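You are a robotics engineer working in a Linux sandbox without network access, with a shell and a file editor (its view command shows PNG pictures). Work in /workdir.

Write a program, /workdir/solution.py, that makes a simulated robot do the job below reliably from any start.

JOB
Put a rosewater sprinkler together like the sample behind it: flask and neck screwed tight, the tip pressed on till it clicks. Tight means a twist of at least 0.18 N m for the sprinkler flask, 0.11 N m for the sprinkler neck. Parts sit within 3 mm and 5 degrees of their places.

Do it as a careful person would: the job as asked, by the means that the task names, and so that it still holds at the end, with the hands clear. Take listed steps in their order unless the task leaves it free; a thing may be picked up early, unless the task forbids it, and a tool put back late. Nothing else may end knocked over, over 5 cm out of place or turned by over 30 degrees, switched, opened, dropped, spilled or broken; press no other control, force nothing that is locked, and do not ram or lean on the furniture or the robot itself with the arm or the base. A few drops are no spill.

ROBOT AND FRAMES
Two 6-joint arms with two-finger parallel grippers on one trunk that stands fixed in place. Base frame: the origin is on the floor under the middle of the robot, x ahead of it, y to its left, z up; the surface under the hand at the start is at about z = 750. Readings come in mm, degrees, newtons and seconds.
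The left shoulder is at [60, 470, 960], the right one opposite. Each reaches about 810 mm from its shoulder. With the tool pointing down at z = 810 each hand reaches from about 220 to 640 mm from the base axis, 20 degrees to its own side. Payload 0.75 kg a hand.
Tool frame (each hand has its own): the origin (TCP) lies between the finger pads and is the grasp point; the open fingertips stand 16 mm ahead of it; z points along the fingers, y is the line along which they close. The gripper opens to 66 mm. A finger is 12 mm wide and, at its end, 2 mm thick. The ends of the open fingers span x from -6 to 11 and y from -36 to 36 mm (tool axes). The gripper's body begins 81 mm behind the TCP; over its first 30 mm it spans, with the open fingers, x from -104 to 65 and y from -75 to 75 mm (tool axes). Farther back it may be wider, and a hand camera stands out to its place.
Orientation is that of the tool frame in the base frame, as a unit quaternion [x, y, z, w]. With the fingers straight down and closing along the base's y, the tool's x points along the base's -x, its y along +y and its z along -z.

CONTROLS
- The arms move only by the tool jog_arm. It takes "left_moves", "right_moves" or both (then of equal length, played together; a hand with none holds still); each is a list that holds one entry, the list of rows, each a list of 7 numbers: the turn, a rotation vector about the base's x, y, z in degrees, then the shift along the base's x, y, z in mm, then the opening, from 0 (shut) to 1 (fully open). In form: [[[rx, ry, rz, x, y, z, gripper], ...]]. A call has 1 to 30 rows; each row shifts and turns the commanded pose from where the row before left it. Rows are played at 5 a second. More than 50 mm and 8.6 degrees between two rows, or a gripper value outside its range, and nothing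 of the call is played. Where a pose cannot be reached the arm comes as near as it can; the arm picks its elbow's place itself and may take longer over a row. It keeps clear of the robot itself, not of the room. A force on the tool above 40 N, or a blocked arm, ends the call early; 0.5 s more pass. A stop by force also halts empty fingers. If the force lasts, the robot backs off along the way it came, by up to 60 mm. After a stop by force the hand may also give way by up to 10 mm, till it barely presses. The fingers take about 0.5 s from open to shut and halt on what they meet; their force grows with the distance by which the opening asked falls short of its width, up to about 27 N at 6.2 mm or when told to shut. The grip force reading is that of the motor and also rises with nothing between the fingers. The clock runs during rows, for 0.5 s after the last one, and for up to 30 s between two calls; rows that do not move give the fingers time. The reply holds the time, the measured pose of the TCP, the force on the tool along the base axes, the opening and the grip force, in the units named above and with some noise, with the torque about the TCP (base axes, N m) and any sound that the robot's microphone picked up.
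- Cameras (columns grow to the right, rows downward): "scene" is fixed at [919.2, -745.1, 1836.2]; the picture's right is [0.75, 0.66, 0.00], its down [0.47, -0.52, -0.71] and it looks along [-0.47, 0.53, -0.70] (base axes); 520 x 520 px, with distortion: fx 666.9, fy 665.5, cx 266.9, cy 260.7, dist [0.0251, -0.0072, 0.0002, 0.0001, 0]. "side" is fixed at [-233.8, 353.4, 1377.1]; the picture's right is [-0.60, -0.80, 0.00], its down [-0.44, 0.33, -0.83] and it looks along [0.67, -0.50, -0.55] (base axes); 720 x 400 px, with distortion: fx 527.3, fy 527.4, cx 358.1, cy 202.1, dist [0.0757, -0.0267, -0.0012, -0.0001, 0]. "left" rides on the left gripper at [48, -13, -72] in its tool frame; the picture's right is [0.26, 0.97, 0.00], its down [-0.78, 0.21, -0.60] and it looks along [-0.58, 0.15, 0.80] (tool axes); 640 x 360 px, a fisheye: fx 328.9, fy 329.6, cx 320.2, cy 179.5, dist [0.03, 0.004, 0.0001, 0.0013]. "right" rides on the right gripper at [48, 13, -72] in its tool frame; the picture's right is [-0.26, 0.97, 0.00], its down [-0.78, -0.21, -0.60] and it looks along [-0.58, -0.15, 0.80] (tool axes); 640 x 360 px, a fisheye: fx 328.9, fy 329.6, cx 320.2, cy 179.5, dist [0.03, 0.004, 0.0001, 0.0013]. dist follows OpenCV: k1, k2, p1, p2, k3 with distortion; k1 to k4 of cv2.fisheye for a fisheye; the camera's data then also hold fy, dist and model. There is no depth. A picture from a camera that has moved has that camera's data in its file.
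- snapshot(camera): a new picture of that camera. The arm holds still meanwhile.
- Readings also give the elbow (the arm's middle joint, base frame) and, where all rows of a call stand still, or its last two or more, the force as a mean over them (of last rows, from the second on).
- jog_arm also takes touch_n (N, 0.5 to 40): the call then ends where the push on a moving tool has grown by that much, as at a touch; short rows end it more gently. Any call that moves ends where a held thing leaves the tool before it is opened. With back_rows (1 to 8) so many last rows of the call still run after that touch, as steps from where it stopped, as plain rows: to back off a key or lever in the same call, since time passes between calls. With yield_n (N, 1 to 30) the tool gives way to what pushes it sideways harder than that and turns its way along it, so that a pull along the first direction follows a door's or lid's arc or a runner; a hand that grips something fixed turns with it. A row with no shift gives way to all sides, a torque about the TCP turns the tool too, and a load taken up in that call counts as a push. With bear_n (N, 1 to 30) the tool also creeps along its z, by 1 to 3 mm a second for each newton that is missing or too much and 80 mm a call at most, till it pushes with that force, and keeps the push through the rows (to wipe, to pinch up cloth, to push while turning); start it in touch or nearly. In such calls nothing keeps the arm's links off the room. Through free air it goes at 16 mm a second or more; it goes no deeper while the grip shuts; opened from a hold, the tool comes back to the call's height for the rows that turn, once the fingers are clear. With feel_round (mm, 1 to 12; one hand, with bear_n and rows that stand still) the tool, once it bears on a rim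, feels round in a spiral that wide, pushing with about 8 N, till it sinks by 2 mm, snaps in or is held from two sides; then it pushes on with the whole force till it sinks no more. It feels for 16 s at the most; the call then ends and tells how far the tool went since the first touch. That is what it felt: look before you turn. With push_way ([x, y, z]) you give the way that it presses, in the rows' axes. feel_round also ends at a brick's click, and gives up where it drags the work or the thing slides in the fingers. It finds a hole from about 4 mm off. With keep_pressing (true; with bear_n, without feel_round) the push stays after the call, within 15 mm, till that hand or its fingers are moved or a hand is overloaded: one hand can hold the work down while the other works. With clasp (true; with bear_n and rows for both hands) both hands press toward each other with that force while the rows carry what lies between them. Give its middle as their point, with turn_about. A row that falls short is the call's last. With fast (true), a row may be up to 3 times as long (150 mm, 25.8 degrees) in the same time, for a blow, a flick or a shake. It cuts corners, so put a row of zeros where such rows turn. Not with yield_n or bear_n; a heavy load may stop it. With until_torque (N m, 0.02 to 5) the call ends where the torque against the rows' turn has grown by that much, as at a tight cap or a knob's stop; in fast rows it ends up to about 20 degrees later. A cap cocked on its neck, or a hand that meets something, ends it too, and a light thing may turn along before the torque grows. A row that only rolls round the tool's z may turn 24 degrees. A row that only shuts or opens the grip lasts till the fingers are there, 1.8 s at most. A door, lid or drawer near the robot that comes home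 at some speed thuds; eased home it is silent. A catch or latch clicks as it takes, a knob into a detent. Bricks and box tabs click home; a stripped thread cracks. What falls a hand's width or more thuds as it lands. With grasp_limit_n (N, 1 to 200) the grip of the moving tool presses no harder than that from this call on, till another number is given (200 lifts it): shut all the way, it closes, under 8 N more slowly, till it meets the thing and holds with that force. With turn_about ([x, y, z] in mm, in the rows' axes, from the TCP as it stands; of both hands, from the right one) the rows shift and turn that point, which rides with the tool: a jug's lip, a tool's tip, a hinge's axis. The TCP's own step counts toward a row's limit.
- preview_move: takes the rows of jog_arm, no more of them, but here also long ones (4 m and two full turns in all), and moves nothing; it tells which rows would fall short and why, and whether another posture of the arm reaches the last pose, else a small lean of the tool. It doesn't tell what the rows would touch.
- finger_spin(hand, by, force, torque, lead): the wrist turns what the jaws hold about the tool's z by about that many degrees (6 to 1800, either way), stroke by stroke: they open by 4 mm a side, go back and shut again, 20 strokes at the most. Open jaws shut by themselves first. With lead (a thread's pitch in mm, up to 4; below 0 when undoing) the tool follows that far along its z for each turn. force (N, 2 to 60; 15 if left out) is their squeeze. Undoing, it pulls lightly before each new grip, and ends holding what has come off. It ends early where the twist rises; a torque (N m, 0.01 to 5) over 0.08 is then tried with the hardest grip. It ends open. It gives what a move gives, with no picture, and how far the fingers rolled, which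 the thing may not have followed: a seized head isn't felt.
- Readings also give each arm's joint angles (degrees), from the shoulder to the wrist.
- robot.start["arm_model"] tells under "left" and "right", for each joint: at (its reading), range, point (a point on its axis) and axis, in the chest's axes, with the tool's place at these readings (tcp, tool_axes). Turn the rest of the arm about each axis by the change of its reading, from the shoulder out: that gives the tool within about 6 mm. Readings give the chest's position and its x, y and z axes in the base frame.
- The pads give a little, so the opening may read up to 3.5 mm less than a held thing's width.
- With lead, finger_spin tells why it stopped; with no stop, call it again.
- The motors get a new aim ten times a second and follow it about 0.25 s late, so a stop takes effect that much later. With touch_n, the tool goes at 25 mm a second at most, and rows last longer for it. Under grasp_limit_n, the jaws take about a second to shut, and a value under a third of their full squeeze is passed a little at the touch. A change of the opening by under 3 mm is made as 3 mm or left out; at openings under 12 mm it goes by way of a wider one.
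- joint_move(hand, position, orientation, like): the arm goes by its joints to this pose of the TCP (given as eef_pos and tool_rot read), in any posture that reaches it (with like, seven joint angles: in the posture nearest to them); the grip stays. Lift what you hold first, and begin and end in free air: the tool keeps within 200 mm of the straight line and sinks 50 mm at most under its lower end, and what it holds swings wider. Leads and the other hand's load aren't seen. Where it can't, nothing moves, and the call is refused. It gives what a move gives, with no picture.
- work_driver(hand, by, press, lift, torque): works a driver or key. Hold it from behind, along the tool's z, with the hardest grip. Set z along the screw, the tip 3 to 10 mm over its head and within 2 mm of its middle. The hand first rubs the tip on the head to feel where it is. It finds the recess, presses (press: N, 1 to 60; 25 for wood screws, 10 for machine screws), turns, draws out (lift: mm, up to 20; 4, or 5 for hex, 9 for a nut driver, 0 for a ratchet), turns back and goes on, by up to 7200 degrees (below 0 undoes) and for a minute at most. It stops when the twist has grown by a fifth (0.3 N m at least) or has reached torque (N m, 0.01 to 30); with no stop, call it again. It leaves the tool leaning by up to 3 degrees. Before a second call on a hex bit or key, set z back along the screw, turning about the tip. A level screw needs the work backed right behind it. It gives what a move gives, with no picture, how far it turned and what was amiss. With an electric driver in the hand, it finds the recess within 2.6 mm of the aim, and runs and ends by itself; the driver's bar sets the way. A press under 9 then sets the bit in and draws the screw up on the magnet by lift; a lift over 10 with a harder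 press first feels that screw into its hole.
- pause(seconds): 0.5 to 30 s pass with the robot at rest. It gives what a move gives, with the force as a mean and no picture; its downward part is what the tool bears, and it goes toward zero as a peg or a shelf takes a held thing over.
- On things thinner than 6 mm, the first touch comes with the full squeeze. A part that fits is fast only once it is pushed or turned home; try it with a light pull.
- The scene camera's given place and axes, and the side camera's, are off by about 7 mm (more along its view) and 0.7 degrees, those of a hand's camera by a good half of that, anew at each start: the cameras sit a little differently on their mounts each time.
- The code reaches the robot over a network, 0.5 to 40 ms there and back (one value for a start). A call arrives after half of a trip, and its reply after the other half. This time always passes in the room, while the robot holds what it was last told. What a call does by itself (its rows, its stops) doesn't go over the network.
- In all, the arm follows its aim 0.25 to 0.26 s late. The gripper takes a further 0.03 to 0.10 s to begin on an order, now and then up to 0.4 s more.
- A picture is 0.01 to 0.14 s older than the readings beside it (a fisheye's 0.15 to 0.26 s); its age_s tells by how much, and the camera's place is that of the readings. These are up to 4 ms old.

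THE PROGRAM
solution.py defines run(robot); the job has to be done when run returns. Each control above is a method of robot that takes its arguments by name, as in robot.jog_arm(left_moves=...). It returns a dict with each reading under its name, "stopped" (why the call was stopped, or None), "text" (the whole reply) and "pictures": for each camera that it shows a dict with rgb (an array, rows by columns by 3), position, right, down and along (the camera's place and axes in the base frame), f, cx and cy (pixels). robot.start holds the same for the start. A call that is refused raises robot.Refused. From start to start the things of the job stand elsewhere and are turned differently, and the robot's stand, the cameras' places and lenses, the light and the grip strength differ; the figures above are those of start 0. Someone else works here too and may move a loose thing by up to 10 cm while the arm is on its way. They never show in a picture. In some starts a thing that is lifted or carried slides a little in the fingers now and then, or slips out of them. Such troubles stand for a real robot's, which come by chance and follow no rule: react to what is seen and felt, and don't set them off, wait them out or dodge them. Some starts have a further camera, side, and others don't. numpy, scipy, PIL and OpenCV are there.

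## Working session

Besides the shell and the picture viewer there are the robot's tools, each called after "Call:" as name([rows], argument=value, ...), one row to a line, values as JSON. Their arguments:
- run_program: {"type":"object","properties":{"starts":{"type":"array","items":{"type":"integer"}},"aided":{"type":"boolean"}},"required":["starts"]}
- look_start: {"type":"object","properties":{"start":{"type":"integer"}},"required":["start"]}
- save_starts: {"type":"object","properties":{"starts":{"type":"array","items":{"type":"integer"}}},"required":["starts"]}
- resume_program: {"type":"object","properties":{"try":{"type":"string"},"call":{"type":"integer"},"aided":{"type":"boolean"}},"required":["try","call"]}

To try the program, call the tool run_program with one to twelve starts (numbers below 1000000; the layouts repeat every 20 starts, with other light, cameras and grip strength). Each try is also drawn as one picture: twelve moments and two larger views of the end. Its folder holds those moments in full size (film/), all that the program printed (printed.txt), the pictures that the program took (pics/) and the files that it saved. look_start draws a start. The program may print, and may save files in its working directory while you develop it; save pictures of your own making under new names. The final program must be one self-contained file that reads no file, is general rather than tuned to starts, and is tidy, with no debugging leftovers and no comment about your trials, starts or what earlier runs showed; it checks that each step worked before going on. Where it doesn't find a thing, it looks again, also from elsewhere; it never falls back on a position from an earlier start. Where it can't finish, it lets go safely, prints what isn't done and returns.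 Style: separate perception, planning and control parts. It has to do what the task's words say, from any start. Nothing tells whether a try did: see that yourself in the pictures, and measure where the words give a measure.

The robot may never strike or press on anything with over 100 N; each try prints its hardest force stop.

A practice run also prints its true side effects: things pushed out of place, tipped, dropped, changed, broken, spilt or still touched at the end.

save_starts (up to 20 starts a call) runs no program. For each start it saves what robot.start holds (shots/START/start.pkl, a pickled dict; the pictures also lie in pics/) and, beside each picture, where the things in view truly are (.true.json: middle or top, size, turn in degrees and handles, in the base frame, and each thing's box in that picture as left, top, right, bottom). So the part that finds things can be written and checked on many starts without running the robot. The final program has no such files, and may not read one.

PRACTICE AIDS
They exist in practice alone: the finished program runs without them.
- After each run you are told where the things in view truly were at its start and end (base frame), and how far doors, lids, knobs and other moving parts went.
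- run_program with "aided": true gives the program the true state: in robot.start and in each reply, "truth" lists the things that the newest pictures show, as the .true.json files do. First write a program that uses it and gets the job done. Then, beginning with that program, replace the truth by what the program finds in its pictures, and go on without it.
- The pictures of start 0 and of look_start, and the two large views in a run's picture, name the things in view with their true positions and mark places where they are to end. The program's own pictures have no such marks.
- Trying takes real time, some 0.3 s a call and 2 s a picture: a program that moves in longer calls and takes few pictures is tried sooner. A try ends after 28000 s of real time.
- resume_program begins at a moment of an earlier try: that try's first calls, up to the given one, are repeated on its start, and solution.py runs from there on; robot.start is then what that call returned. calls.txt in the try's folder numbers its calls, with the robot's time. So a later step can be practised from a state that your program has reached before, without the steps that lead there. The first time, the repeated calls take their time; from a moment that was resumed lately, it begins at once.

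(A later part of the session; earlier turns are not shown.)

```bash
cd /workdir && cat src/c_eyes.py
```

```text
# ======================================================================== perception: finding things

def resting(shape, axis):
    """The pose in which a part with its axis this way rests on level ground, its heart over the origin."""
    rotation = rotation_onto(UP, axis)
    heart = rotation @ shape.heart.mean(0)
    return pose([-heart[0], -heart[1], -(shape.rings @ rotation[2]).min()], rotation)


def directions(tilts, step):
    """Directions at these angles from the vertical, about so many degrees apart."""
    return [turn(UP * heading) @ turn([0, tilt, 0]) @ UP for tilt in tilts
            for heading in np.linspace(0, 360, int(360 * np.sin(tilt * DEG) / step) + 1, endpoint=False)]


def probes(shape, frame, eye, pixel_angle, slack=0.0):
    """Pairs of points just inside and just outside a shape's outline, or by some slack more."""
    local_eye = inward(frame, eye)
    pixel = pixel_angle * np.linalg.norm(local_eye)
    points, tangents, normals, kind, material, _ = shape.edges(local_eye, 5 * pixel + slack)
    keep = (kind == LIMB) & (material == shape.material) & ~shape.hides(local_eye, points, -0.25)
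    across = unit(np.cross(tangents, points - local_eye))
    across *= np.sign((across * normals).sum(1, keepdims=True))
    depths = (3.0 * pixel, 8.0) if isinstance(shape, Board) else (2.0 * pixel + slack,)
    return [outward(frame, np.vstack([(points + side * depth * across)[keep] for depth in depths])) for side in (-1, 1)]


def candidates(views, shape, stances, spots, count, slack=0.0):
    """The few poses, each a stance at a spot, at which an outline stands out best in some views (picture, camera's pose)."""
    hearts = spots[:, None] + outward(stances[0], shape.heart)
    filled, shown = np.array([picture.material_at(camera, hearts, shape.material) for picture, camera in views]).mean(3).swapaxes(0, 1)
    likely = filled.sum(0) > 0.4 * np.maximum(shown.sum(0), 1)
    spots, shown, found = spots[likely], shown[:, likely], []
    tiles = spots[:, :2] // 60
    for tile in np.unique(tiles, axis=0):
        inside = (tiles == tile).all(1)
        near, middle = spots[inside], spots[inside].mean(0)
        clearest = [views[index] for index in np.argsort(-shown[:, inside].mean(1))[:4]]
        for stance in stances:
            contrast = np.zeros(len(near))
            for picture, camera in clearest:
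                pair = probes(shape, shifted(stance, middle), camera[:3, 3], 1 / picture.lens.focal[0], slack)
                inner, outer = ((near - middle)[:, None] + points for points in pair)
                contrast += picture.contrast(camera, inner, outer, shape.material)[0].mean(1) / len(clearest)
            found.append((contrast.max(), shifted(stance, near[contrast.argmax()])))
    chosen = []
    for contrast, frame in sorted(found, key=lambda entry: -entry[0]):
        if contrast > 0.15 and len(chosen) < count and all(np.abs(difference(frame, other)).max() > 25 for other in chosen):
            chosen.append(frame)
    return chosen


def spots_between(low, high, step=3.0):
    xs, ys = np.meshgrid(np.arange(low[0], high[0], step), np.arange(low[1], high[1], step))
    return np.c_[xs.ravel(), ys.ravel(), np.full(xs.size, TABLE_Z)]


# How well a thing fits a picture at a pose, and the pins that lead a fit there.
Sighting = namedtuple("Sighting", "score frame pins")


class Eyes:
    """Keeps the belief up to date with the robot's readings and pictures."""
    ON_PEG = (0.3, 0.3, 0.01, 0.5, 0.5, 0.2)
    ASTRAY = (8.0, 8.0, 0.01, 3.0, 3.0, 3.0)
    WORK_AREA = ((200, -480), (800, 480))
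    FARTHEST_MOVE = 125.0
    MISFIT, GOOD_FIT, FEWEST_POINTS = 0.08, 0.16, 25
    PROMINENT = 0.33

    def __init__(self, robot):
        self.robot, self.belief = robot, Belief(robot.start)
        self.fits, self.missing, self.moved = {}, {*BOARDS, "foot", "sample"}, set()
        self.note(robot.start)

    def note(self, reply):
        self.reading = reply
        self.belief.follow({hand: chain.refine(chain.from_reading(reply[hand + "_joint angles"]), read_pose(reply, hand))
                            for hand, chain in self.belief.chains.items()})

    def picture(self, camera):
        belief = self.belief
        data = self.robot.snapshot(camera=camera)["pictures"][camera]
        joints = dict(belief.joints)
        if camera in HANDS:
            joints[camera] = belief.chains[camera].refine(joints[camera], given_pose(data) @ inverse(belief.mounts[camera]))
            belief.follow(joints)
        return Picture(camera, data, joints, {hand: self.reading[hand + "_finger_gap"] for hand in HANDS})

    def look(self, camera):
        """Takes a picture and fits all things to it. Those that are missing or not in their places are sought."""
        belief, picture = self.belief, self.picture(camera)
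        trial = belief.copy()
        self.fits = picture.fits = trial.observe(picture, list(belief.bodies))
        self.missing -= {name for name, (fit, count) in self.fits.items() if fit > self.GOOD_FIT and count > self.FEWEST_POINTS}
        wanted = [name for name in (*BOARDS, "foot", "sample") if name in self.missing or self._doubtful(name)]
        found = {name: self.seek(picture, name) for name in wanted}
        self.missing -= {name for name in wanted if found[name]}
        if wanted:
            gone = [part for name in wanted if not found[name] and self.misfits(name) for part in belief.stack(name)]
            self.fits.update(belief.observe(picture, [name for name in belief.bodies if name not in gone], sum(found.values(), [])))
        else:
            belief.mean, belief.covariance = trial.mean, trial.covariance
        return picture

    def misfits(self, name):
        """Whether the last picture should have shown a thing and did not. The collar's glints blur it from afar."""
        fit, count = self.fits.get(name, (0.0, 0))
        return count >= self.FEWEST_POINTS * (2 if name == "collar" else 1) and fit < self.MISFIT

    def absent(self, name, pictures):
        """Whether some pictures should have shown a thing and none of them did."""
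        fits = [fit for picture in pictures for fit, count in [picture.fits.get(name, (0.0, 0))] if count >= self.FEWEST_POINTS]
        return bool(fits) and max(fits) < self.GOOD_FIT

    def _doubtful(self, name):
        body = self.belief.bodies.get(name)
        return body is not None and body.parent is None and any(map(self.misfits, self.belief.stack(name)))

    def refit(self, pictures):
        """Uses pictures once more, now that everything in them is roughly known."""
        belief, joints = self.belief, dict(self.belief.joints)
        belief.forget_certainty()
        for picture in pictures:
            belief.follow(picture.joints)
            belief.observe(picture, list(belief.bodies))
        belief.follow(joints)

    def table_edge(self, inside):
        """How near to the robot the table reaches: the first line across it, seen from a place known to be on it."""
        picture = self.picture("scene")
        fits = self.belief.observe(picture, list(self.belief.bodies))
        if max(fits[name][0] for name in BOARDS) < self.GOOD_FIT:
            return inside
        xs = np.arange(inside, inside - 200, -2.0)
        points = np.array([[[x, y, TABLE_Z] for y in range(-380, 381, 10)] for x in xs])
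        colours = picture.sample(picture.colour, picture.lens.project(inward(self.belief.camera_frame(picture)[0], points)))
        change = np.linalg.norm(np.median(colours[6:] - colours[:-6], axis=1), axis=1)
        return xs[np.argmax(change > 2.2) + 3]

    # ---------------------------------------------------------------- things that stand on the table

    def _stand(self, belief, name, frame):
        """Starts a thing anew, roughly at a pose on the table; a new board comes with its parts."""
        new = name not in belief.bodies
        belief.put(name, None, frame, (0.02, 0.02, 10.0 if name in BOARDS else 0.01, 40.0, 40.0, 0.1))
        if new and name in BOARDS:
            for part, (along, height) in SHAPES[name].pegs.items():
                belief.put(part, name, pose([along, 0, height]), self.ON_PEG)

    def _sighting(self, picture, name, frame):
        """Fits a thing and all on it, starting from a pose; the part that stands out least gives the score."""
        trial = self.belief.copy()
        self._stand(trial, name, frame)
        fit, count = trial.observe(picture, trial.stack(name))[name]
        camera = trial.camera_frame(picture)[0]
        score = min(self._prominence(picture, trial, part) for part in trial.stack(name) if part != "collar")
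        if fit < self.GOOD_FIT or count < self.FEWEST_POINTS or not self._plausible(picture, trial, name):
            score = 0.0
        pins = [(name, point, picture.lens.project(inward(camera, outward(trial.pose(name), point))))
                for point in ([[60, 0, 10], [-60, 0, 10]] if name in BOARDS else [[0, 0, 10]])]
        return Sighting(score, frame, pins)

    @staticmethod
    def _prominence(picture, belief, name):
        """How clearly a body's material ends at its outline, from 0 to 1; 0 where too little of it is in view."""
        camera, shape = belief.camera_frame(picture)[0], SHAPES[name]
        inner, outer = probes(shape, belief.pose(name), camera[:3, 3], 1 / picture.lens.focal[0])
        contrast, shown = picture.contrast(camera, inner, outer, shape.material)
        return contrast.sum() / max(shown.sum(), 0.75 * len(shown))

    def _plausible(self, picture, belief, name):
        """A foot stands on the bare table, and the sample's is the one that has a bead on it from the start."""
        if name not in ("foot", "sample"):
            return True
        camera, frame = belief.camera_frame(picture)[0], belief.pose(name)
        outer = probes(SHAPES["foot"], frame, camera[:3, 3], 1 / picture.lens.focal[0])[1]
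        if picture.material_at(camera, outer[None], FELT)[0].mean() > 0.1 and name not in self.belief.bodies:
            return False
        return "bead" in belief.stack(name) or self._bears_bead(picture, belief, name) == (name == "sample")

    @staticmethod
    def _bears_bead(picture, belief, name):
        """Whether a foot has a bead on it, as the sample's has; None where the picture does not tell."""
        ring = outward(shifted(belief.pose(name), PARTS["bead"].home * UP), SHAPES["bead"].heart * [1.5, 1.5, 1])
        camera = belief.camera_frame(picture)[0]
        copper, shown = picture.material_at(camera, ring[None], COPPER)
        brass = picture.material_at(camera, ring[None], BRASS)[0]
        return bool((copper > brass + 0.1).mean() > 0.2) if shown.all() else None

    def seek(self, picture, name):
        """Searches a picture for a thing on the table and starts it anew where it is found. Returns its pins."""
        belief, known = self.belief, name in self.belief.bodies
        place = belief.position(name) if known else None
        spots = spots_between(*((place - self.FARTHEST_MOVE, place + self.FARTHEST_MOVE) if known else self.WORK_AREA))
        stances = [pose(rotation=turn(UP * angle)) for angle in range(0, 360, 10 if name in BOARDS else 360)]
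        frames = candidates([(picture, belief.camera_frame(picture)[0])], SHAPES[name], stances, spots, 4)
        best = max((self._sighting(picture, name, frame) for frame in frames), key=lambda sighting: sighting.score, default=None)
        if best is None or best.score < self.PROMINENT:
            return []
        if known:
            shift = np.linalg.norm(best.frame[:3, 3] - place)
            doubt = np.sqrt(np.trace(belief.doubt(name, picture.camera, place)))
            if doubt > 5 and shift < 3 * doubt:
                return best.pins
            if shift > 5:
                self.moved.add(name)
        self._stand(belief, name, best.frame)
        return best.pins

    # ---------------------------------------------------------------- parts that have gone astray

    def _unexplained(self, pictures):
        """Views, as pictures with their cameras' poses, in which all the known parts are masked."""
        trial, views = self.belief.copy(), []
        for picture in pictures:
            trial.follow(picture.joints)
            trial.observe(picture, list(trial.bodies))
            camera = trial.camera_frame(picture)[0]
            views.append((picture.without(camera, [(SHAPES[name], trial.pose(name)) for name in trial.bodies if name not in BOARDS]), camera))
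        return views

    def glimpse(self, part, pictures):
        """Rough poses, the likeliest first, at which a lost part may stand or lie: on the ground, or on the work."""
        belief, shape = self.belief, SHAPES[part]
        spots = spots_between(*self.WORK_AREA)
        spots[:, 2] = belief.ground(spots)
        base = PARTS[part].base
        if base in belief.stack("foot"):
            heights = np.arange(PARTS[part].loose, SHAPES[base].height + 3, 3.0)
            spots = np.vstack([spots, outward(belief.pose(base), heights[:, None] * UP)])
        stances = [resting(shape, axis) for axis in directions((0, 90), 1200 / max(shape.height, 30))]
        return candidates(self._unexplained(pictures), shape, stances, spots, 3, slack=2.0)

    def pin_down(self, part, rough, pictures):
        """Fits a lost part, near a rough pose but turned in any way, to some near pictures. Returns whether it is there."""
        belief, shape = self.belief, SHAPES[part]
        belief.bodies.pop(part, None)
        skin, step = outward(rough, shape.skin), max(2.5, shape.radius / 6)
        spots = np.array(list(product(*(np.arange(low - 12, high + 12, step) for low, high in zip(skin.min(0), skin.max(0))))))
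        apart = 14 if part == "neck" else 22.5
        stances = [pose(-rotation @ shape.heart.mean(0), rotation)
                   for axis in directions(np.arange(0, 91 if shape.bore else 170, apart), apart) for rotation in [rotation_onto(UP, axis)]]
        trials = [self._trial(part, frame, pictures) for frame in candidates(self._unexplained(pictures), shape, stances, spots, 6, slack=1.0)]
        score, frame = max(trials, key=lambda trial: trial[0], default=(0.0, None))
        if score > self.PROMINENT * self.GOOD_FIT:
            belief.put(part, None, frame, (3.0, 3.0, 0.01, 1.5, 1.5, 1.5))
        return part in belief.bodies

    def _trial(self, part, frame, pictures):
        """Fits a part to pictures, starting from a pose. Returns how well it fits, and the pose that it comes to."""
        for _ in range(2):
            trial, scores = self.belief.copy(), []
            trial.put(part, None, frame, self.ASTRAY)
            for picture in pictures:
                trial.follow(picture.joints)
                scores.append(trial.observe(picture, list(trial.bodies))[part][0] * self._prominence(picture, trial, part))
            frame = trial.pose(part)
        return np.mean(scores), frame
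```

```bash
cd /workdir && cat src/d_planning.py
```

```text
# ======================================================================== planning

PAD = np.array([0.0, 0.0, 9.5])


def tool_axes(heading, tilt=0.0, roll=0.0):
    """The tool pointing down, then leaning so that it points toward the heading, then rolled about its own z."""
    return turn(UP * heading) @ turn([0, -tilt, 0]) @ np.diag([-1.0, 1.0, -1.0]) @ turn(UP * roll)


def grasp_pose(grip, frame, axes):
    """The tool's pose, with these axes, for a grip on a part that has this frame."""
    return pose(outward(frame, grip.height * UP) - axes @ PAD, axes)


def holding_pose(hold, bottom, axes):
    """The tool's pose, with about these axes, in which a part held so stands upright with its bottom at a point."""
    axes = rotation_onto(axes @ hold[:3, 2], UP) @ axes
    return pose(bottom - axes @ hold[:3, 3], axes)


def backed_off(tool, distance):
    """A pose moved as nearly upward as it can be without its fingers moving across their gap."""
    return shifted(tool, distance * unit(UP - tool[2, 1] * tool[:3, 1]))


def approach_gap(grip):
    return min(OPENING, grip.width + 24)


class Gripper:
    """Boxes (low corner, high corner) around a gripper, in its tool's axes."""
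    BODY = np.array([[[30, -35, -111], [70, 35, -62]], [[-104, -75, -140], [65, 75, -81]],
                     [[-55, -55, -240], [55, 55, -140]]], float)
    FINGER = np.array([[[-7, 0, 0], [12, 9, 17]], [[-14, 0, -20], [16, 18, 0]],
                       [[-23, 0, -45], [22, 32, -20]], [[-32, 0, -81], [30, 42, -45]]], float)

    @classmethod
    def fingers(cls, gap):
        one = cls.FINGER + [0, gap / 2, 0]
        return np.concatenate([one, np.sort(one * [1, -1, 1], axis=1)])

    @staticmethod
    def around(shape, hold):
        heights = np.linspace(0, shape.height, 4)
        rings = [outward(hold, [[x * r, y * r, z] for x, y in ((1, 0), (0, 1), (-1, 0), (0, -1)) for z in (a, b)])
                 for a, b in zip(heights, heights[1:]) for r in [max(map(shape.radius_at, np.linspace(a, b, 5)))]]
        return np.array([[ring.min(0), ring.max(0)] for ring in rings])

    @staticmethod
    def distance(boxes, tool, points):
        """From the nearest point to the nearest box; below zero by how deep it lies inside."""
        if not len(points):
            return np.inf
        beyond = np.abs(inward(tool, points)[:, None] - boxes.mean(1)) - (boxes[:, 1] - boxes[:, 0]) / 2
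        return float((np.linalg.norm(np.maximum(beyond, 0), axis=2) + np.minimum(beyond.max(2), 0)).min())

    @staticmethod
    def lowest(boxes, tool):
        return float(tool[2, 3] + np.minimum(boxes[:, 0] * tool[2, :3], boxes[:, 1] * tool[2, :3]).sum(1).min())


Gripper.SKIN = np.vstack([low + np.array(list(product(np.linspace(0, 1, count), repeat=3))) * (high - low)
                          for boxes, count in ((Gripper.BODY, 5), (Gripper.fingers(OPENING), 3)) for low, high in boxes])


class Room:
    """What a hand has to keep clear of: the known things, and whatever may stand around the work area."""
    FENCE_DISTANCE, FENCE_HEIGHT = 75.0, 215.0
    FENCE_WAYS = np.array([turn(UP * angle)[:2, 0] for angle in range(-100, 101, 10)]).T
    SAFE = 1.0

    def __init__(self, belief, area, hands):
        self.points = {name: outward(belief.pose(name), body.shape.skin)
                       for name, body in belief.bodies.items() if belief.carrier(name) in (None, *hands)}
        self.points.update({hand: outward(belief.pose(hand), Gripper.SKIN) for hand in hands})
        self.fence = (area @ self.FENCE_WAYS).max(0) + self.FENCE_DISTANCE if len(area) else np.inf

    def clearance(self, tool, gap, load=None, touching=()):
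        """The fingers and their load may come close to the things that they are to touch; the rest may not."""
        front = Gripper.fingers(gap) if load is None else np.concatenate([Gripper.fingers(gap), load])
        others = [points for name, points in self.points.items() if name not in touching]
        return min(Gripper.distance(Gripper.BODY, tool, np.vstack(list(self.points.values()))),
                   Gripper.distance(front, tool, np.vstack(others)),
                   Gripper.lowest(Gripper.BODY, tool) - TABLE_Z - Board.felt_z,
                   np.inf if touching else Gripper.lowest(front, tool) - TABLE_Z - Board.felt_z)

    def risk(self, tool):
        """Zero for a gripper well within the fence around the work area or well over it; grows as it goes beyond."""
        points = outward(tool, Gripper.SKIN)
        beyond = np.minimum((points[:, :2] @ self.FENCE_WAYS - self.fence).max(1), TABLE_Z + self.FENCE_HEIGHT - points[:, 2])
        return max(0.0, beyond.max() + 15) / 12


class Planner:
    """Chooses places, grips, views and ways. Poses are true ones; postures are joint angles as they will read."""
    UPRIGHT_REACH = 548.0
    EASY_ELBOW = 58.0
    TILTS = (0, 12, 20, -20, 28, -28, 36, -36, 44, -44, 52, -52, 62, -62, 75, -75, 90, -90)
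    LEAST_CLEARANCE = 6.0
    OVERVIEWS = ((400, 150, 0, 30), (420, 0, 10, 30), (380, 290, 0, 15), (540, 120, 20, 20), (300, 60, 0, 30))
    CLOSE_VIEWS = ((320, 15, 35), (290, 0, -35), (260, 25, 0))

    def __init__(self, belief):
        self.belief = belief
        self.area, self.table_edge = np.zeros((0, 2)), np.inf

    def mark_area(self):
        """The table is sure to be there between the places where the boards and the foot have stood."""
        belief = self.belief
        rim = [belief.position("foot")[:2] + SHAPES["foot"].radius * turn(UP * a)[:2, 0] for a in range(0, 360, 30)]
        corners = [outward(belief.pose(name), np.c_[SHAPES[name].corners, np.zeros(4)])[:, :2] for name in BOARDS]
        self.area = cv2.convexHull(np.vstack([self.area, rim, *corners]).astype(np.float32))[:, 0]

    def room(self, *hands):
        """The room as it stands, with these hands in it."""
        return Room(self.belief, self.area, hands)

    def heading(self, hand, point):
        return bearing(point - self.belief.chains[hand].shoulder)

    def reach(self, hand, point):
        return np.linalg.norm((point - self.belief.chains[hand].shoulder)[..., :2], axis=-1)

    # ---------------------------------------------------------------- postures

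    def _guess(self, hand, goal):
        """A rough posture for a pose: the arm turned toward the wrist, and the wrist turned as the pose has it."""
        chain = self.belief.chains[hand]
        joints = np.array([self.heading(hand, goal[:3, 3] - 200 * goal[:3, 2]), 25, 75, 0, 0, 0.0])
        straight = chain.forward(joints)[:3, :3]
        first, bend, last = Rotation.from_matrix(straight.T @ goal[:3, :3]).as_euler("ZYZ", degrees=True)
        return joints + [0, 0, 0, -first, bend, -last]

    def posture(self, hand, goal, seed=None, spare=1.0):
        """The posture for a pose, or None where the arm would be stretched, at a limit or near a singular place."""
        chain = self.belief.chains[hand]
        joints = chain.solve(goal, self._guess(hand, goal) if seed is None else seed)
        if joints is None:
            return None
        joints = joints - self.belief.joint_error(hand, joints - self.belief.joint_error(hand, joints))
        low = np.maximum(chain.limits[:, 0] + 3, [-175, -175, 24 + 14 * spare, -165, 8 + 12 * spare, -175])
        high = np.minimum(chain.limits[:, 1] - 3, [175, 175, 175, 165, 175, 175])
        return joints if (joints > low).all() and (joints < high).all() else None

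    def pose_at(self, hand, joints):
        return self.belief.chains[hand].forward(joints + self.belief.joint_error(hand, joints))

    def line(self, hand, joints, goal, step):
        """Postures along the straight way from a posture to a pose, or None."""
        start = self.pose_at(hand, joints)
        change = difference(goal, start)
        count = int(max(np.linalg.norm(change[3:]) / step, np.linalg.norm(change[:3]) / 5)) + 1
        path = [joints]
        for share in np.arange(1, count + 1) / count:
            between = pose(start[:3, 3] + share * change[3:], turn(share * change[:3]) @ start[:3, :3])
            path.append(self.posture(hand, between, path[-1], spare=0.0))
            if path[-1] is None:
                return None
        return path[1:]

    def above(self, hand, tool, height):
        """The pose at a height straight over another, leaning outward as far as it takes to reach there."""
        across = turn(UP * self.heading(hand, tool[:3, 3]))[:, 1]
        for lean in range(0, 41, 5):
            top = pose([*tool[:2, 3], height], turn(-lean * across) @ tool[:3, :3])
            if self.posture(hand, top, spare=0.7) is not None:
                break
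        return top

    def _raised(self, hand, joints, height):
        tool = self.pose_at(hand, joints)
        return [] if tool[2, 3] > height - 5 else self.line(hand, joints, self.above(hand, tool, height), 22)

    def route(self, hand, goal, gap, load=None):
        """Postures that lead up, across and down to a pose, no higher than it takes to stay clear of things."""
        start, end, room = self.belief.joints[hand], self.posture(hand, goal, spare=0.5), self.room(OTHER[hand])
        if end is None:
            return None
        heights = [self.pose_at(hand, joints)[2, 3] for joints in (start, end)]
        for height in np.arange(min(heights), 1140, 20):
            up, down = self._raised(hand, start, height), self._raised(hand, end, height)
            if up is None or down is None:
                break
            first, last = ([start, *up][-1], [end, *down][-1])
            across = np.linspace(first, last, int(np.abs((last - first) * [1, 1, 1, 0.7, 0.7, 0.4]).sum() / 4) + 3)
            tools = [self.pose_at(hand, joints) for joints in across]
            risks = np.array([room.risk(tool) for tool in tools])
            valley = np.maximum(np.minimum.accumulate(risks), np.minimum.accumulate(risks[::-1])[::-1])
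            if (risks <= np.maximum(valley + 0.1, room.SAFE)).all() and min(room.clearance(tool, gap, load) for tool in tools) > 14:
                return [*up, *across[1:], *[end, *down][-2::-1]]
        return None

    # ---------------------------------------------------------------- grips

    def _strain(self, hand, tool, rise, room, gap, touching):
        """The cost of working at a pose and of coming straight down to it from so much higher; None if it can't be."""
        joints = self.posture(hand, tool)
        if joints is None or self.posture(hand, backed_off(tool, rise), joints) is None:
            return None
        clearance = min(room.clearance(backed_off(tool, share * rise), gap, None, touching) for share in (0, 0.5, 1))
        if clearance < self.LEAST_CLEARANCE:
            return None
        return (max(0.0, 18 - clearance) / 5 + room.risk(tool) + max(0.0, self.EASY_ELBOW - joints[2]) / 12
                + abs(joints[3]) / 60 + abs(joints[5]) / 120 + 3 * abs(tool[2, 1]))

    def _best_axes(self, hand, heading, tilt, pose_for, rise, room, gap, touching):
        best = None
        for offset in sorted(range(-160, 181, 20), key=abs):
            if best and best[0] < abs(offset) / 150:
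                break
            tool = pose_for(tool_axes(heading + offset, tilt))
            cost = None if tool is None else self._strain(hand, tool, rise, room, gap, touching)
            if cost is not None and (best is None or cost < best[0]):
                best = cost, tool[:3, :3]
        return best

    def grasp(self, grip, part, axes):
        """The tool's pose for a grip on a part, raised as far as it takes to keep the fingertips off the ground."""
        tool = grasp_pose(grip, self.belief.pose(part), axes)
        tips = outward(tool, list(product((-5, 9), np.outer((-0.5, 0.5), (grip.width, approach_gap(grip) + 6)).ravel(), (16.5,))))
        return shifted(tool, max(0.0, (self.belief.ground(tips) + 1 - tips[:, 2]).max()) * UP)

    def taking(self, hand, part, tilt, room):
        """Cost and axes of the best way for a hand to take a part with this tilt against the part's axis, or None."""
        frame, grip = self.belief.pose(part), PARTS[part].carry
        lean = rotation_onto(UP, frame[:3, 2])

        def pose_for(axes):
            tool = self.grasp(grip, part, lean @ axes)
            level = abs(tool[2, 1]) < 0.65 and angle_between(tool[:3, 2], -UP) < 46
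            return tool if level and tool[2, 3] < grasp_pose(grip, frame, lean @ axes)[2, 3] + 6 else None
        heading = bearing(frame[:3, 2]) if angle_between(frame[:3, 2], UP) > 10 else self.heading(hand, frame[:3, 3])
        touching = (*self.belief.stack(part), self.belief.bodies[part].parent or part)
        return self._best_axes(hand, heading, tilt, pose_for, 30, room, approach_gap(grip), touching)

    def putting(self, hand, part, hold, bottom, room):
        """Cost and axes of the best way to set a part, held so, down at a point, or None."""
        tilt = np.arctan2(-hold[0, 2], -hold[2, 2]) / DEG
        rise = 25 if part == "foot" else SHAPES[PARTS[part].base].height - PARTS[part].loose + 12
        return self._best_axes(hand, self.heading(hand, bottom), tilt, lambda axes: holding_pose(hold, bottom, axes), rise,
                               room, approach_gap(PARTS[part].carry), (part, *self.belief.stack("foot")))

    def grip(self, part, bottom, hands=HANDS):
        """The cost, hand and axes with which to take a part so that it can be put down at a point, or None."""
        room, best = self.room(), None
        lean = angle_between(self.belief.pose(part)[:3, 2], UP)
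        for tilt, hand in product(self.TILTS, hands):
            cost = abs(tilt) / 20 + (0.7 if tilt and PARTS[part].thread else 0.0)
            farthest = max(self.reach(hand, bottom), self.reach(hand, self.belief.position(part)))
            if (best and best[0] < cost) or abs(tilt) < lean - 46 or abs(tilt) > lean + 46 or farthest > 595 + 205 * np.sin(abs(tilt) * DEG):
                continue
            hold = inverse(grasp_pose(PARTS[part].carry, np.eye(4), tool_axes(0, tilt)))
            taking = self.taking(hand, part, tilt, room)
            putting = taking and self.putting(hand, part, hold, bottom, room)
            if putting and (best is None or cost + putting[0] + taking[0] < best[0]):
                best = cost + putting[0] + taking[0], hand, taking[1]
        return best

    # ---------------------------------------------------------------- places

    def driver(self, point):
        """The hand that can best stand upright over a point to screw there, or None."""
        hand = min(HANDS, key=lambda hand: self.reach(hand, point))
        return hand if self.reach(hand, point) < self.UPRIGHT_REACH + 12 else None

    def _leeway(self, spots):
        """How far a foot at these spots is from the boards."""
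        gaps = [np.maximum(np.abs(inward(self.belief.pose(name), spots)[..., :2]) - SHAPES[name].half, 0) for name in BOARDS]
        return np.linalg.norm(gaps, axis=-1).min(0) - SHAPES["foot"].radius

    def _slide_lengths(self, start, spots):
        """The lengths of the foot's straight ways to some spots; endless where a board is in the way."""
        leeway = self._leeway(np.linspace(start, spots, 16))
        return np.where(leeway.min(0) >= min(8.0, leeway[0, 0] - 0.5), np.linalg.norm(spots - start, axis=1), np.inf)

    def slide(self):
        """The foot's way, as two points, to the best free spot where a hand can screw; None if there is no such spot."""
        belief, start, high = self.belief, self.belief.position("foot"), self.area.max(0)
        low = np.minimum(self.area.min(0), [self.table_edge + 10, np.inf])
        table = cv2.convexHull(np.float32([*self.area, low, [low[0], high[1]]]))
        spots = np.vstack([start, spots_between(low, high, 6.0)])
        inside = np.array([cv2.pointPolygonTest(table, (float(x), float(y)), True) for x, y, _ in spots])
        free, reaches = self._leeway(spots), [self.reach(hand, spots) for hand in HANDS]
        near, far = np.min(reaches, axis=0), np.max(reaches, axis=0)
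        cost = (np.maximum(near - 515, 0) / 20 + np.maximum(far - 600, 0) / 50 + np.maximum(25 - free, 0) / 10
                + np.maximum(45 - inside, 0) / 12)
        cost[1:] += 1.0
        for name in set(belief.bodies) - {*BOARDS, *belief.stack("foot")}:
            distance = np.linalg.norm((spots - belief.position(name))[:, :2], axis=1)
            cost += np.where(distance < (165 if name == "sample" else 55), np.inf, np.maximum(125 - distance, 0) / 40)
        fits = (near < self.UPRIGHT_REACH) & (far < 700) & (inside > 20) & (free > 10) & np.isfinite(cost)
        if not fits.any():
            return None
        bends = np.vstack([start, spots[(inside > 0) & (free > 8) & (free < 30)][::7]])
        lengths = self._slide_lengths(start, bends)[:, None] + [self._slide_lengths(bend, spots[fits]) for bend in bends]
        lengths[1:] += 30
        total = cost[fits] + lengths / 300
        bend, site = np.unravel_index(total.argmin(), total.shape)
        return [bends[bend], spots[fits][site]] if np.isfinite(total.min()) else None

    # ---------------------------------------------------------------- views

    def view(self, hand, point, distance, tilt=0.0, offset=0.0, sight=22.0):
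        """The tool's pose from which its camera has a point so many degrees off the way that the fingers point."""
        axes = tool_axes(self.heading(hand, point) + offset, tilt)
        line = axes @ [-np.sin(sight * DEG), 0, np.cos(sight * DEG)]
        return pose(point - distance * line - axes @ self.belief.mounts[hand][:3, 3], axes)

    def _free(self, hand, views, room):
        """Those of some poses that a hand can get to and that are well clear of everything."""
        return (tool for tool in views if room.risk(tool) <= room.SAFE and room.clearance(tool, OPENING) > 35
                and self.posture(hand, tool) is not None and self.route(hand, tool, OPENING))

    def overviews(self, hand):
        """Poses high over the table from which a hand sees its side of it, the most telling ones first."""
        side = 1 if hand == "left" else -1
        views = [self.view(hand, np.array([x, y * side, TABLE_Z]), 400, tilt, offset * side) for x, y, tilt, offset in self.OVERVIEWS]
        return list(self._free(hand, views, self.room(OTHER[hand])))

    def close_views(self, hand, point, nearer=0):
        """Poses from which a hand sees a point from unlike sides; by so much nearer than usual where there is room."""
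        room, views = self.room(OTHER[hand]), []
        for distance, tilt, offset in self.CLOSE_VIEWS:
            tools = (self.view(hand, point, distance + more, tilt, offset) for more in range(-nearer, 101, 25))
            views += islice(self._free(hand, tools, room), 1)
        return views

    def lookout(self, hand, point):
        """A pose from which a hand watches the other one work at a point, across that one's own view; or None."""
        worker, views = self.belief.pose(OTHER[hand]), []
        for distance, tilt, offset in product((220, 260, 300, 340), (34, 26, 18, 10), range(-45, 46, 15)):
            tool = self.view(hand, point, distance, tilt, offset, sight=36.0)
            alike = abs(unit(tool[:2, 0]) @ unit(worker[:2, 0]))
            views.append((distance / 80 - tilt / 16 + abs(offset) / 90 + 2 * alike ** 2, tool))
        return next(self._free(hand, (tool for _, tool in sorted(views, key=lambda view: view[0])), self.room(OTHER[hand])), None)
```

```bash
cd /workdir && cat src/e_control.py
```

```text
# ======================================================================== control: one arm

class Arm:
    """Drives one arm to true poses, making up for the sag and the dead bands of its soft joints."""
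    DEAD_BAND = np.array([0.14, 0.85, 0.2, 0.08, 0.15, 0.1])
    FINEST = np.array([0.04, 0.06, 0.06, 0.08, 0.08, 0.1])
    STIFFNESS = np.array([1.5, 3.5, 3.5, 0.5, 1.2, 0.3])
    WRIST_FRICTION = 0.04

    def __init__(self, hand, robot, eyes, planner):
        self.hand, self.robot, self.eyes, self.planner = hand, robot, eyes, planner
        self.belief, self.chain = eyes.belief, eyes.belief.chains[hand]
        side = 1 if hand == "left" else -1
        self.home = pose([250, 300 * side, 1080], tool_axes(-40 * side))
        self.command, self.command_known = read_pose(eyes.reading, hand), False
        self.sag = np.array([0.0, -1.0, -0.3, 0.0, 0.0, 0.0])
        self.opening = min(1.0, self.read("finger_gap") / OPENING)

    def read(self, name):
        return self.eyes.reading[self.hand + "_" + name]

    @property
    def joints(self):
        return self.belief.joints[self.hand]

    @property
    def tool(self):
        return self.belief.pose(self.hand)

    def jump(self, command):
        """Goes to a pose by the joints, after which the commanded pose is known exactly."""
        like = self.chain.to_reading(self.joints)
        try:
            reply = self.robot.joint_move(hand=self.hand, position=command[:3, 3].tolist(), like=like,
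                                          orientation=Rotation.from_matrix(command[:3, :3]).as_quat().tolist())
        except self.robot.Refused:
            return
        self.eyes.note(reply)
        self.command, self.command_known = command, not reply["stopped"]

    def recover_command(self):
        """A stop leaves the commanded pose unknown; this, in free air, makes it known again."""
        if not self.command_known:
            self.jump(self.command)

    def _play(self, commands, rest=0, **options):
        """Plays commanded poses as rows, then so many rows that stand still. Returns why it was stopped, if it was."""
        commands = [*commands, *[[self.command, *commands][-1]] * rest]
        for first in range(0, len(commands), 30):
            batch = [self.command, *commands[first:first + 30]]
            rows = [[*difference(b, a).tolist(), self.opening] for a, b in zip(batch, batch[1:])]
            reply = self.robot.jog_arm(**{self.hand + "_moves": [rows]}, **options)
            self.eyes.note(reply)
            self.command = batch[-1]
            if reply["stopped"]:
                self.command, self.command_known = self.chain.forward(self.joints + self.sag), False
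                return reply["stopped"]
        return None

    def _follow(self, path, push=0.0, free=True, rest=0):
        if path is None:
            raise Setback(f"the {self.hand} hand finds no way")
        path = np.array(path)
        steps = np.diff([self.joints, *path], axis=0)
        bend = self.chain.forward_rates(path[-1])[1][5] / DEG / 1000 * -push / self.STIFFNESS
        ways = np.where(np.abs(bend) > 0.05, np.sign(bend), np.clip(steps * len(path) / self.FINEST, -1, 1))
        aims = [self.command, *(self.chain.forward(aim) for aim in path + self.sag + bend + ways * self.DEAD_BAND)]
        commands = []
        for a, b in zip(aims, aims[1:]):
            change = difference(b, a)
            count = int(max(np.linalg.norm(change[3:]) / 45, np.linalg.norm(change[:3]) / 8)) + 1
            commands += [pose(a[:3, 3] + share * change[3:], turn(share * change[:3]) @ a[:3, :3])
                         for share in np.arange(1, count + 1) / count]
        stopped = self._play(commands, rest)
        if stopped:
            raise Setback(f"the {self.hand} arm was stopped: {stopped}")
        if free:
            gain = 0.8 if np.abs(steps[:, :5].sum(0)).max() > 4 else 0.35
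            self.sag = np.clip(self.sag + gain * np.abs(ways[-1]) * (path[-1] - self.joints), -4, 4)

    def go(self, goal, step=12.0, **manner):
        """Goes straight to a pose; push (N) adds a downward force, and free tells that nothing is being touched."""
        self._follow(self.planner.line(self.hand, self.joints, goal, step), **manner)

    def travel(self, goal, load=None):
        """Goes to a pose over whatever is in the way and comes to rest there."""
        self._follow(self.planner.route(self.hand, goal, self.read("finger_gap"), load), rest=2)
        self.recover_command()

    def settle(self, goal, leeway, tolerance=0.6, tries=4):
        """Corrects until the tool is at a pose, or up to so much above or below it."""
        for _ in range(tries):
            miss = difference(goal, self.tool)
            if np.linalg.norm(miss[3:5]) < tolerance and abs(miss[5]) < leeway and np.abs(miss[:2]).max() < tolerance:
                return
            self.go(shifted(goal, -miss[5] * UP) if 0 < miss[5] < leeway else goal, step=2.0)

    def press(self, force, goal=None):
        """Bears down with about this force where the tool stands; zero takes the force off."""
        self.go(self.tool if goal is None else goal, push=force, free=False, rest=1)

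    def roll(self, angle, step=20.0, rest=0, **options):
        """Turns the tool about its own z. Returns why it was stopped, if it was."""
        count = int(abs(angle) / step) + 1
        return self._play([self.command @ pose(rotation=turn(UP * angle * k / count)) for k in range(1, count + 1)],
                          rest, **options)

    def twist(self, readings):
        """The mean twist that the tool exerts about its z, less the wrist's own friction."""
        torques = [self.read("torque")]
        while len(torques) < readings:
            self._play([], rest=1)
            torques.append(self.read("torque"))
        return -np.mean(torques, axis=0) @ self.tool[:3, 2] - self.WRIST_FRICTION

    def holds_something(self):
        return self.opening == 0 and self.read("finger_gap") > 5

    def set_gap(self, gap):
        self.opening = float(min(1.0, gap / OPENING))
        self._play([], rest=4)


# ======================================================================== control: the job

class Assembler:
    """Carries out the steps of the job and checks each of them."""
    ON_TABLE = (0.02, 0.02, 0.01, 2.0, 2.0, 0.1)
    ON_STUD = (0.7, 0.7, 0.01, 0.4, 0.4, 1.5)
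    IN_HAND = (1.5, 1.5, 0.01, 0.8, 0.8, 0.7)
    NUDGED = (0, 0, 0, 1.5, 1.5, 0)
    FOOT_WEIGHT = 4.0
    STROKE_START, STROKE_END = 160.0, -150.0
    FREE_TURN = 1050.0
    MOST_SETBACKS = 10

    def __init__(self, robot):
        self.eyes = Eyes(robot)
        self.belief = self.eyes.belief
        self.planner = Planner(self.belief)
        self.arms = {hand: Arm(hand, robot, self.eyes, self.planner) for hand in HANDS}
        self.to_do = list(PARTS)[1:]
        self.turned = dict.fromkeys(PARTS, 0.0)

    def held(self, hand):
        return next((name for name, body in self.belief.bodies.items() if body.parent == hand), None)

    def load(self, hand):
        part = self.held(hand)
        return Gripper.around(SHAPES[part], self.belief.relative(part, hand)) if part else None

    def park(self, hand):
        arm = self.arms[hand]
        if np.linalg.norm((arm.tool - arm.home)[:3, 3]) > 40:
            arm.travel(arm.home, self.load(hand))

    def use(self, hand):
        """The arm of a hand, with the other one out of its way."""
        self.park(OTHER[hand])
        return self.arms[hand]

    def height(self, part):
        return self.belief.relative(part, PARTS[part].base)[2, 3]

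    def top(self, point, radius):
        """The height of the highest thing that stands so near to a point."""
        points = np.vstack([[*point[:2], TABLE_Z], *self.planner.room().points.values()])
        return points[np.linalg.norm((points - point)[:, :2], axis=1) < radius, 2].max()

    # ---------------------------------------------------------------- looking

    def see(self, cameras, *needed):
        """Looks through these cameras and makes sure that the needed things are still where they were."""
        eyes = self.eyes
        for camera in cameras:
            eyes.moved.clear()
            eyes.look(camera)
            for name in needed:
                if any(name in self.belief.stack(mover) for mover in eyes.moved):
                    raise Setback(f"the {name} has been moved")
                if eyes.misfits(name):
                    raise Setback(f"the {name} is not where it was")

    def survey(self):
        """Finds the things from above, then learns the errors of both arms and cameras from nearer views."""
        eyes, belief, pictures = self.eyes, self.belief, []
        for views in (slice(2), slice(2, None)):
            for hand in HANDS:
                arm = self.use(hand)
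                for view in self.planner.overviews(hand)[views]:
                    if views.stop or eyes.missing - {"sample"}:
                        arm.travel(view, self.load(hand))
                        pictures.append(eyes.look(hand))
        if eyes.missing - {"sample"}:
            raise Setback("not found: " + ", ".join(eyes.missing))
        self.planner.mark_area()
        for hand, board in zip(HANDS[::-1], BOARDS[::-1]):
            pictures += self.look_closer(hand, (2 * belief.position(board) + belief.position("foot")) / 3)
        for part in self.to_do:
            if not belief.carrier(part) and eyes.absent(part, pictures):
                belief.bodies.pop(part, None)
        if not eyes.moved:
            eyes.refit(pictures)
        if self.planner.table_edge == np.inf:
            self.planner.table_edge = eyes.table_edge(self.planner.area[:, 0].min())
        for part in self.to_do:
            if part not in belief.bodies:
                self.find(part, pictures)

    def look_closer(self, hand, point, nearer=0):
        arm, pictures = self.use(hand), []
        for view in self.planner.close_views(hand, point, nearer):
            arm.travel(view, self.load(hand))
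            pictures.append(self.eyes.look(hand))
        return pictures

    def find(self, part, pictures):
        """Looks for a lost part in the pictures of a survey, then from near by at the places where it seems to be."""
        belief = self.belief
        for rough in self.eyes.glimpse(part, pictures):
            belief.put(part, None, rough, self.eyes.ASTRAY)
            middle = outward(rough, SHAPES[part].height / 2 * UP)
            near = self.look_closer(min(HANDS, key=lambda hand: self.planner.reach(hand, middle)), middle, nearer=75)
            if self.eyes.pin_down(part, rough, near):
                self.trace(self.arms["left"], part, "FOUND", belief.pose(part)[:3, 2:].T)
                place = belief.relative(part, PARTS[part].base)
                if np.linalg.norm(place[:2, 3]) < 4 and abs(place[2, 3] - PARTS[part].loose) < 3:
                    self.seat(part, PARTS[part].loose)
                return
        raise Setback(f"the {part} is not found")

    # ---------------------------------------------------------------- taking

    def check_hold(self, arm, part):
        if not arm.holds_something():
            raise Setback(f"the {part} is no longer in the {arm.hand} hand")

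    def hover(self, arm, part, grip, axes):
        """Goes with open fingers to just over a part, stopping to look before it sinks among its neighbours."""
        def over(height):
            return self.planner.above(arm.hand, backed_off(self.planner.grasp(grip, part, axes), 30), height)
        arm.set_gap(approach_gap(grip))
        grasp = self.planner.grasp(grip, part, axes)[:3, 3]
        lowest = max(self.top(grasp, 35) + 35, grasp[2] + 45)
        highest = max(lowest, self.top(grasp, 130) + 35)
        arm.travel(over(highest))
        self.see([arm.hand], part)
        for height in np.linspace(highest, lowest, round((highest - lowest) / 30) + 1)[1:]:
            arm.go(over(height), rest=2)
            self.see([arm.hand], part)

    def close_in(self, arm, part, grip, axes):
        """Comes down around a part, looking on the way, and shuts the fingers on it."""
        for rise in (22, 7):
            arm.go(backed_off(self.planner.grasp(grip, part, axes), rise), rest=2)
            self.see([arm.hand], part)
        arm.settle(self.planner.grasp(grip, part, axes), 1.2)
        arm.set_gap(0)
        if not -4.5 < arm.read("finger_gap") - grip.width < 1.5:
            raise Setback(f"the {arm.hand} hand has no proper grip on the {part}")

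    def grasp(self, part, bottom):
        """Shuts a free hand on a part in a way that lets it bring the part to a point. Returns the arm."""
        choice = self.planner.grip(part, bottom, [hand for hand in HANDS if not self.held(hand)])
        if choice is None:
            raise Setback(f"no grip for the {part} is in reach")
        _, hand, axes = choice
        arm = self.use(hand)
        self.hover(arm, part, PARTS[part].carry, axes)
        self.close_in(arm, part, PARTS[part].carry, axes)
        return arm

    def take(self, part):
        belief = self.belief
        arm = self.grasp(part, outward(belief.pose(PARTS[part].base), PARTS[part].loose * UP))
        sigma = self.IN_HAND if belief.bodies[part].parent else np.multiply(self.IN_HAND, 2.5)
        belief.hand_over(part, arm.hand, sigma)
        self.turned[part] = 0.0
        self.see([arm.hand])
        start = arm.tool
        arm.go(shifted(start, 20 * UP), step=3, free=False)
        arm.go(shifted(start, 34 * UP), step=5, rest=2)
        self.check_hold(arm, part)
        belief.loosen(part, sigma)
        self.see([arm.hand], part)

    # ---------------------------------------------------------------- putting

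    def putting_axes(self, arm, part, hold, bottom):
        putting = self.planner.putting(arm.hand, part, hold, bottom, self.planner.room())
        if putting is None:
            raise Setback(f"the {part} cannot be put down as it is held")
        return putting[1]

    def rise(self, arm):
        """Goes straight up until the fingers and their load are over what stands beneath them."""
        start, load = arm.tool, self.load(arm.hand)
        boxes = Gripper.fingers(arm.read("finger_gap")) if load is None else np.concatenate([Gripper.fingers(0), load])
        climb = self.top(start[:3, 3], 45) + 10 - Gripper.lowest(boxes, start)
        if climb > 0:
            arm.go(shifted(start, min(climb, 12 if load is None else 30) * UP), step=6, free=False)
            arm.go(self.planner.above(arm.hand, arm.tool, start[2, 3] + max(climb, 15)), rest=2)

    def let_go(self, arm):
        arm.press(0)
        arm.set_gap(arm.read("finger_gap") + 26)
        self.rise(arm)

    def move_foot(self, way):
        """Slides the foot, by the top part that holds it, over the table: it is too heavy to be lifted at arm's length."""
        belief = self.belief
        handle = [name for name in belief.stack("foot") if name not in ("collar", "tip")][-1]
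        bend, bottom = np.array(way) + belief.position(handle) - belief.position("foot")
        arm = self.grasp(handle, bottom)
        hold = belief.relative(handle, arm.hand)
        goal = holding_pose(hold, bottom, self.putting_axes(arm, handle, hold, bottom))
        belief.hand_over("foot", arm.hand, self.IN_HAND)
        try:
            for stage in (holding_pose(hold, bend, arm.tool[:3, :3]), goal):
                arm.go(stage, step=5, push=-self.FOOT_WEIGHT, free=False, rest=1)
                self.trace(arm, "foot")
                self.check_hold(arm, handle)
            arm.go(shifted(goal, -UP), step=2, free=False, rest=1)
        finally:
            belief.put("foot", None, pose([*belief.position("foot")[:2], TABLE_Z]), self.ON_TABLE)
        self.let_go(arm)
        self.see([arm.hand], "foot")

    def site_foot(self):
        """Brings the foot to where the hands can work on it. Once it bears parts, it is moved only if it has to be."""
        place, way = self.belief.position("foot"), self.planner.slide()
        if self.planner.driver(place) and (len(self.belief.stack("foot")) > 1 or way is None):
            return
        if way is None:
            raise Setback("there is no room in reach for the foot")
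        if np.linalg.norm(way[-1] - place) > 10:
            self.move_foot(way)

    def watch(self, arm, point):
        """Brings the other hand to where it sees a point from the side. Returns the cameras that see the point."""
        other = self.arms[OTHER[arm.hand]]
        lookout = self.planner.lookout(other.hand, point)
        if lookout is None:
            return [arm.hand]
        other.travel(lookout)
        return [arm.hand, other.hand]

    def put_on(self, arm, part):
        """Lowers a held part over the stud of its base until it rests. Returns the cameras that see it there."""
        belief, base, rest = self.belief, PARTS[part].base, PARTS[part].loose
        entry = SHAPES[base].height
        axes = self.putting_axes(arm, part, belief.relative(part, arm.hand), belief.position(base) + rest * UP)

        def over(height):
            return holding_pose(belief.relative(part, arm.hand), outward(belief.pose(base), height * UP), axes)

        def look(loosen=True):
            self.check_hold(arm, part)
            if loosen:
                belief.loosen(part, self.IN_HAND)
                belief.loosen("foot", self.NUDGED)
            self.see(cameras, part, "foot")
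            self.trace(arm, part)

        self.park(OTHER[arm.hand])
        arm.travel(self.planner.above(arm.hand, over(entry), over(entry + 30)[2, 3]), self.load(arm.hand))
        cameras = self.watch(arm, outward(belief.pose(base), entry * UP))
        look()
        for _ in range(6):
            arm.go(over(entry + 14), step=5, rest=2)
            look(loosen=False)
            arm.go(over(entry + 7), step=2, rest=2)
            look(loosen=False)
            arm.settle(over(entry + 3.5), 2.2)
            arm.go(over(entry - 4), step=1.5, free=False, rest=1)
            self.trace(arm, part)
            for push in (0, 1.5, 3):
                if self.height(part) > rest + 0.5 and (push < 2 or self.height(part) < entry - 3):
                    deepest = rest - 1 if self.height(part) < entry - 3 else self.height(part) - 3
                    arm.go(over(deepest), step=2, push=push, free=False, rest=1)
                    self.trace(arm, part)
            look()
            if self.height(part) < rest + 1.5:
                self.seat(part, rest)
                return cameras
            arm.go(shifted(arm.tool, (entry + 16 - self.height(part)) * UP), step=3, free=False, rest=2)
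            look()
        raise Setback(f"the {part} does not go onto the {base}")

    def seat(self, part, height):
        self.belief.put(part, PARTS[part].base, pose(height * UP), self.ON_STUD)
        self.belief.loosen("foot", self.NUDGED)

    # ---------------------------------------------------------------- screwing

    def screw(self, part, holder):
        """Turns a part that rests on its thread until it is tight, taking hold anew for each stroke of the wrist."""
        belief, grip = self.belief, PARTS[part].thread.grip
        in_place = holder and holder.hand == self.planner.driver(belief.position("foot")) and angle_between(holder.tool[:3, 2], -UP) < 2.5
        if in_place:
            self.spin(holder, part)
        if holder:
            self.let_go(holder)
            self.see([holder.hand], part)
        self.site_foot()
        arm = self.use(self.planner.driver(belief.position("foot")))
        heading = self.planner.heading(arm.hand, belief.position("foot"))
        if not in_place:
            self.hover(arm, part, grip, tool_axes(heading))
        arm.set_gap(approach_gap(grip))
        for _ in range(8):
            arm.go(shifted(grasp_pose(grip, belief.pose(part), tool_axes(heading + arm.joints[5])), 26 * UP))
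            arm.recover_command()
            arm.roll(arm.joints[5] - self.STROKE_START)
            self.close_in(arm, part, grip, tool_axes(heading + self.STROKE_START))
            if self.spin(arm, part) and self.tighten(arm, part):
                self.let_go(arm)
                self.seat(part, PARTS[part].home)
                return arm
            arm.press(0)
            arm.set_gap(approach_gap(grip))
            arm.go(shifted(arm.tool, 10 * UP), step=6, free=False)
        raise Setback(f"the {part} does not get tight")

    def spin(self, arm, part):
        """Turns a gripped part quickly along the free length of its thread. Returns whether the wrist can go on to tighten."""
        start, loose, home = arm.joints[5], PARTS[part].loose, PARTS[part].home
        angle, stopped = min(start - self.STROKE_END, self.FREE_TURN - self.turned[part]), None
        if angle > 10:
            arm.press(4)
            stopped = arm.roll(angle, until_torque=0.1)
            self.turned[part] = self.FREE_TURN if stopped else self.turned[part] + angle
            self.trace(arm, part, self.turned[part])
        self.seat(part, loose + (home - loose) * self.turned[part] / self.FREE_TURN)
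        return not stopped and arm.joints[5] > self.STROKE_END + 80

    def tighten(self, arm, part):
        """Turns a gripped part in small steps until the twist is well over what is needed or grows no more."""
        _, needed, push = PARTS[part].thread
        twist, strains = 0.0, []
        arm.press(push)
        while arm.joints[5] > self.STROKE_END and len(strains) < 14:
            if arm.roll(8.0 if twist < 0.4 * needed else 3.0, rest=2):
                return False
            self.check_hold(arm, part)
            twist = arm.twist(1)
            if twist > 0.5 * needed or len(strains) > 1:
                twist = arm.twist(5)
                strains += [twist] * bool(twist > 0.5 * needed)
            self.trace(arm, part, 'twist %.3f' % twist)
            if twist > 1.3 * needed + 0.03:
                return True
        return len(strains) > 2 and np.mean(sorted(strains)[-3:]) > needed + 0.03

    # ---------------------------------------------------------------- pressing

    def press_home(self, part, holder):
        """Pushes a part down, harder and harder, until it clicks."""
        arm = holder or self.grasp(part, self.belief.position(part))
        start, clicked = arm.tool, False
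        for force in (6, 9, 11, 13, 15, 17):
            arm.press(force, pose([*start[:2, 3], arm.tool[2, 3]], start[:3, :3]))
            self.trace(arm, part, force)
            clicked = any(sound in self.eyes.reading["text"] for sound in ("snap", "click"))
            if clicked:
                self.seat(part, PARTS[part].home)
                break
        self.let_go(arm)
        if not clicked:
            raise Setback(f"the {part} does not click")

    # ---------------------------------------------------------------- the whole

    def fit(self, part):
        """Brings a part from wherever it is to its place and fastens it."""
        belief, holder, cameras = self.belief, None, []
        if part not in belief.stack("foot"):
            self.site_foot()
            if not belief.carrier(part):
                self.take(part)
            holder = self.arms[belief.carrier(part)]
            cameras = self.put_on(holder, part)
        if PARTS[part].thread:
            arm = self.screw(part, holder)
            cameras = self.watch(arm, belief.position(part))
        elif PARTS[part].home < PARTS[part].loose:
            self.press_home(part, holder)
        elif holder:
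            self.let_go(holder)
        self.see(cameras, part)
        self.trace(self.arms["left"], part, "FITTED")
        if abs(self.height(part) - PARTS[part].home) > 2.5:
            raise Setback(f"the {part} does not sit in its place")

    def withdraw(self):
        """Gets both hands clear of the work; what one of them carries stays in it."""
        for arm in self.arms.values():
            if not arm.holds_something():
                self.belief.bodies.pop(self.held(arm.hand), None)
            if self.held(arm.hand):
                self.rise(arm)
            else:
                self.let_go(arm)
        for hand in sorted(HANDS, key=lambda hand: -self.arms[hand].tool[2, 3]):
            self.park(hand)

    def assemble(self):
        for arm in self.arms.values():
            arm.jump(arm.home)
        for attempt in range(self.MOST_SETBACKS):
            try:
                if attempt:
                    self.withdraw()
                self.survey()
                while self.to_do:
                    self.fit(self.to_do[0])
                    self.to_do.pop(0)
                self.withdraw()
                return
            except Setback as setback:
                print(f"Setback: {setback}.")

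    def trace(self, *args):
        pass
```

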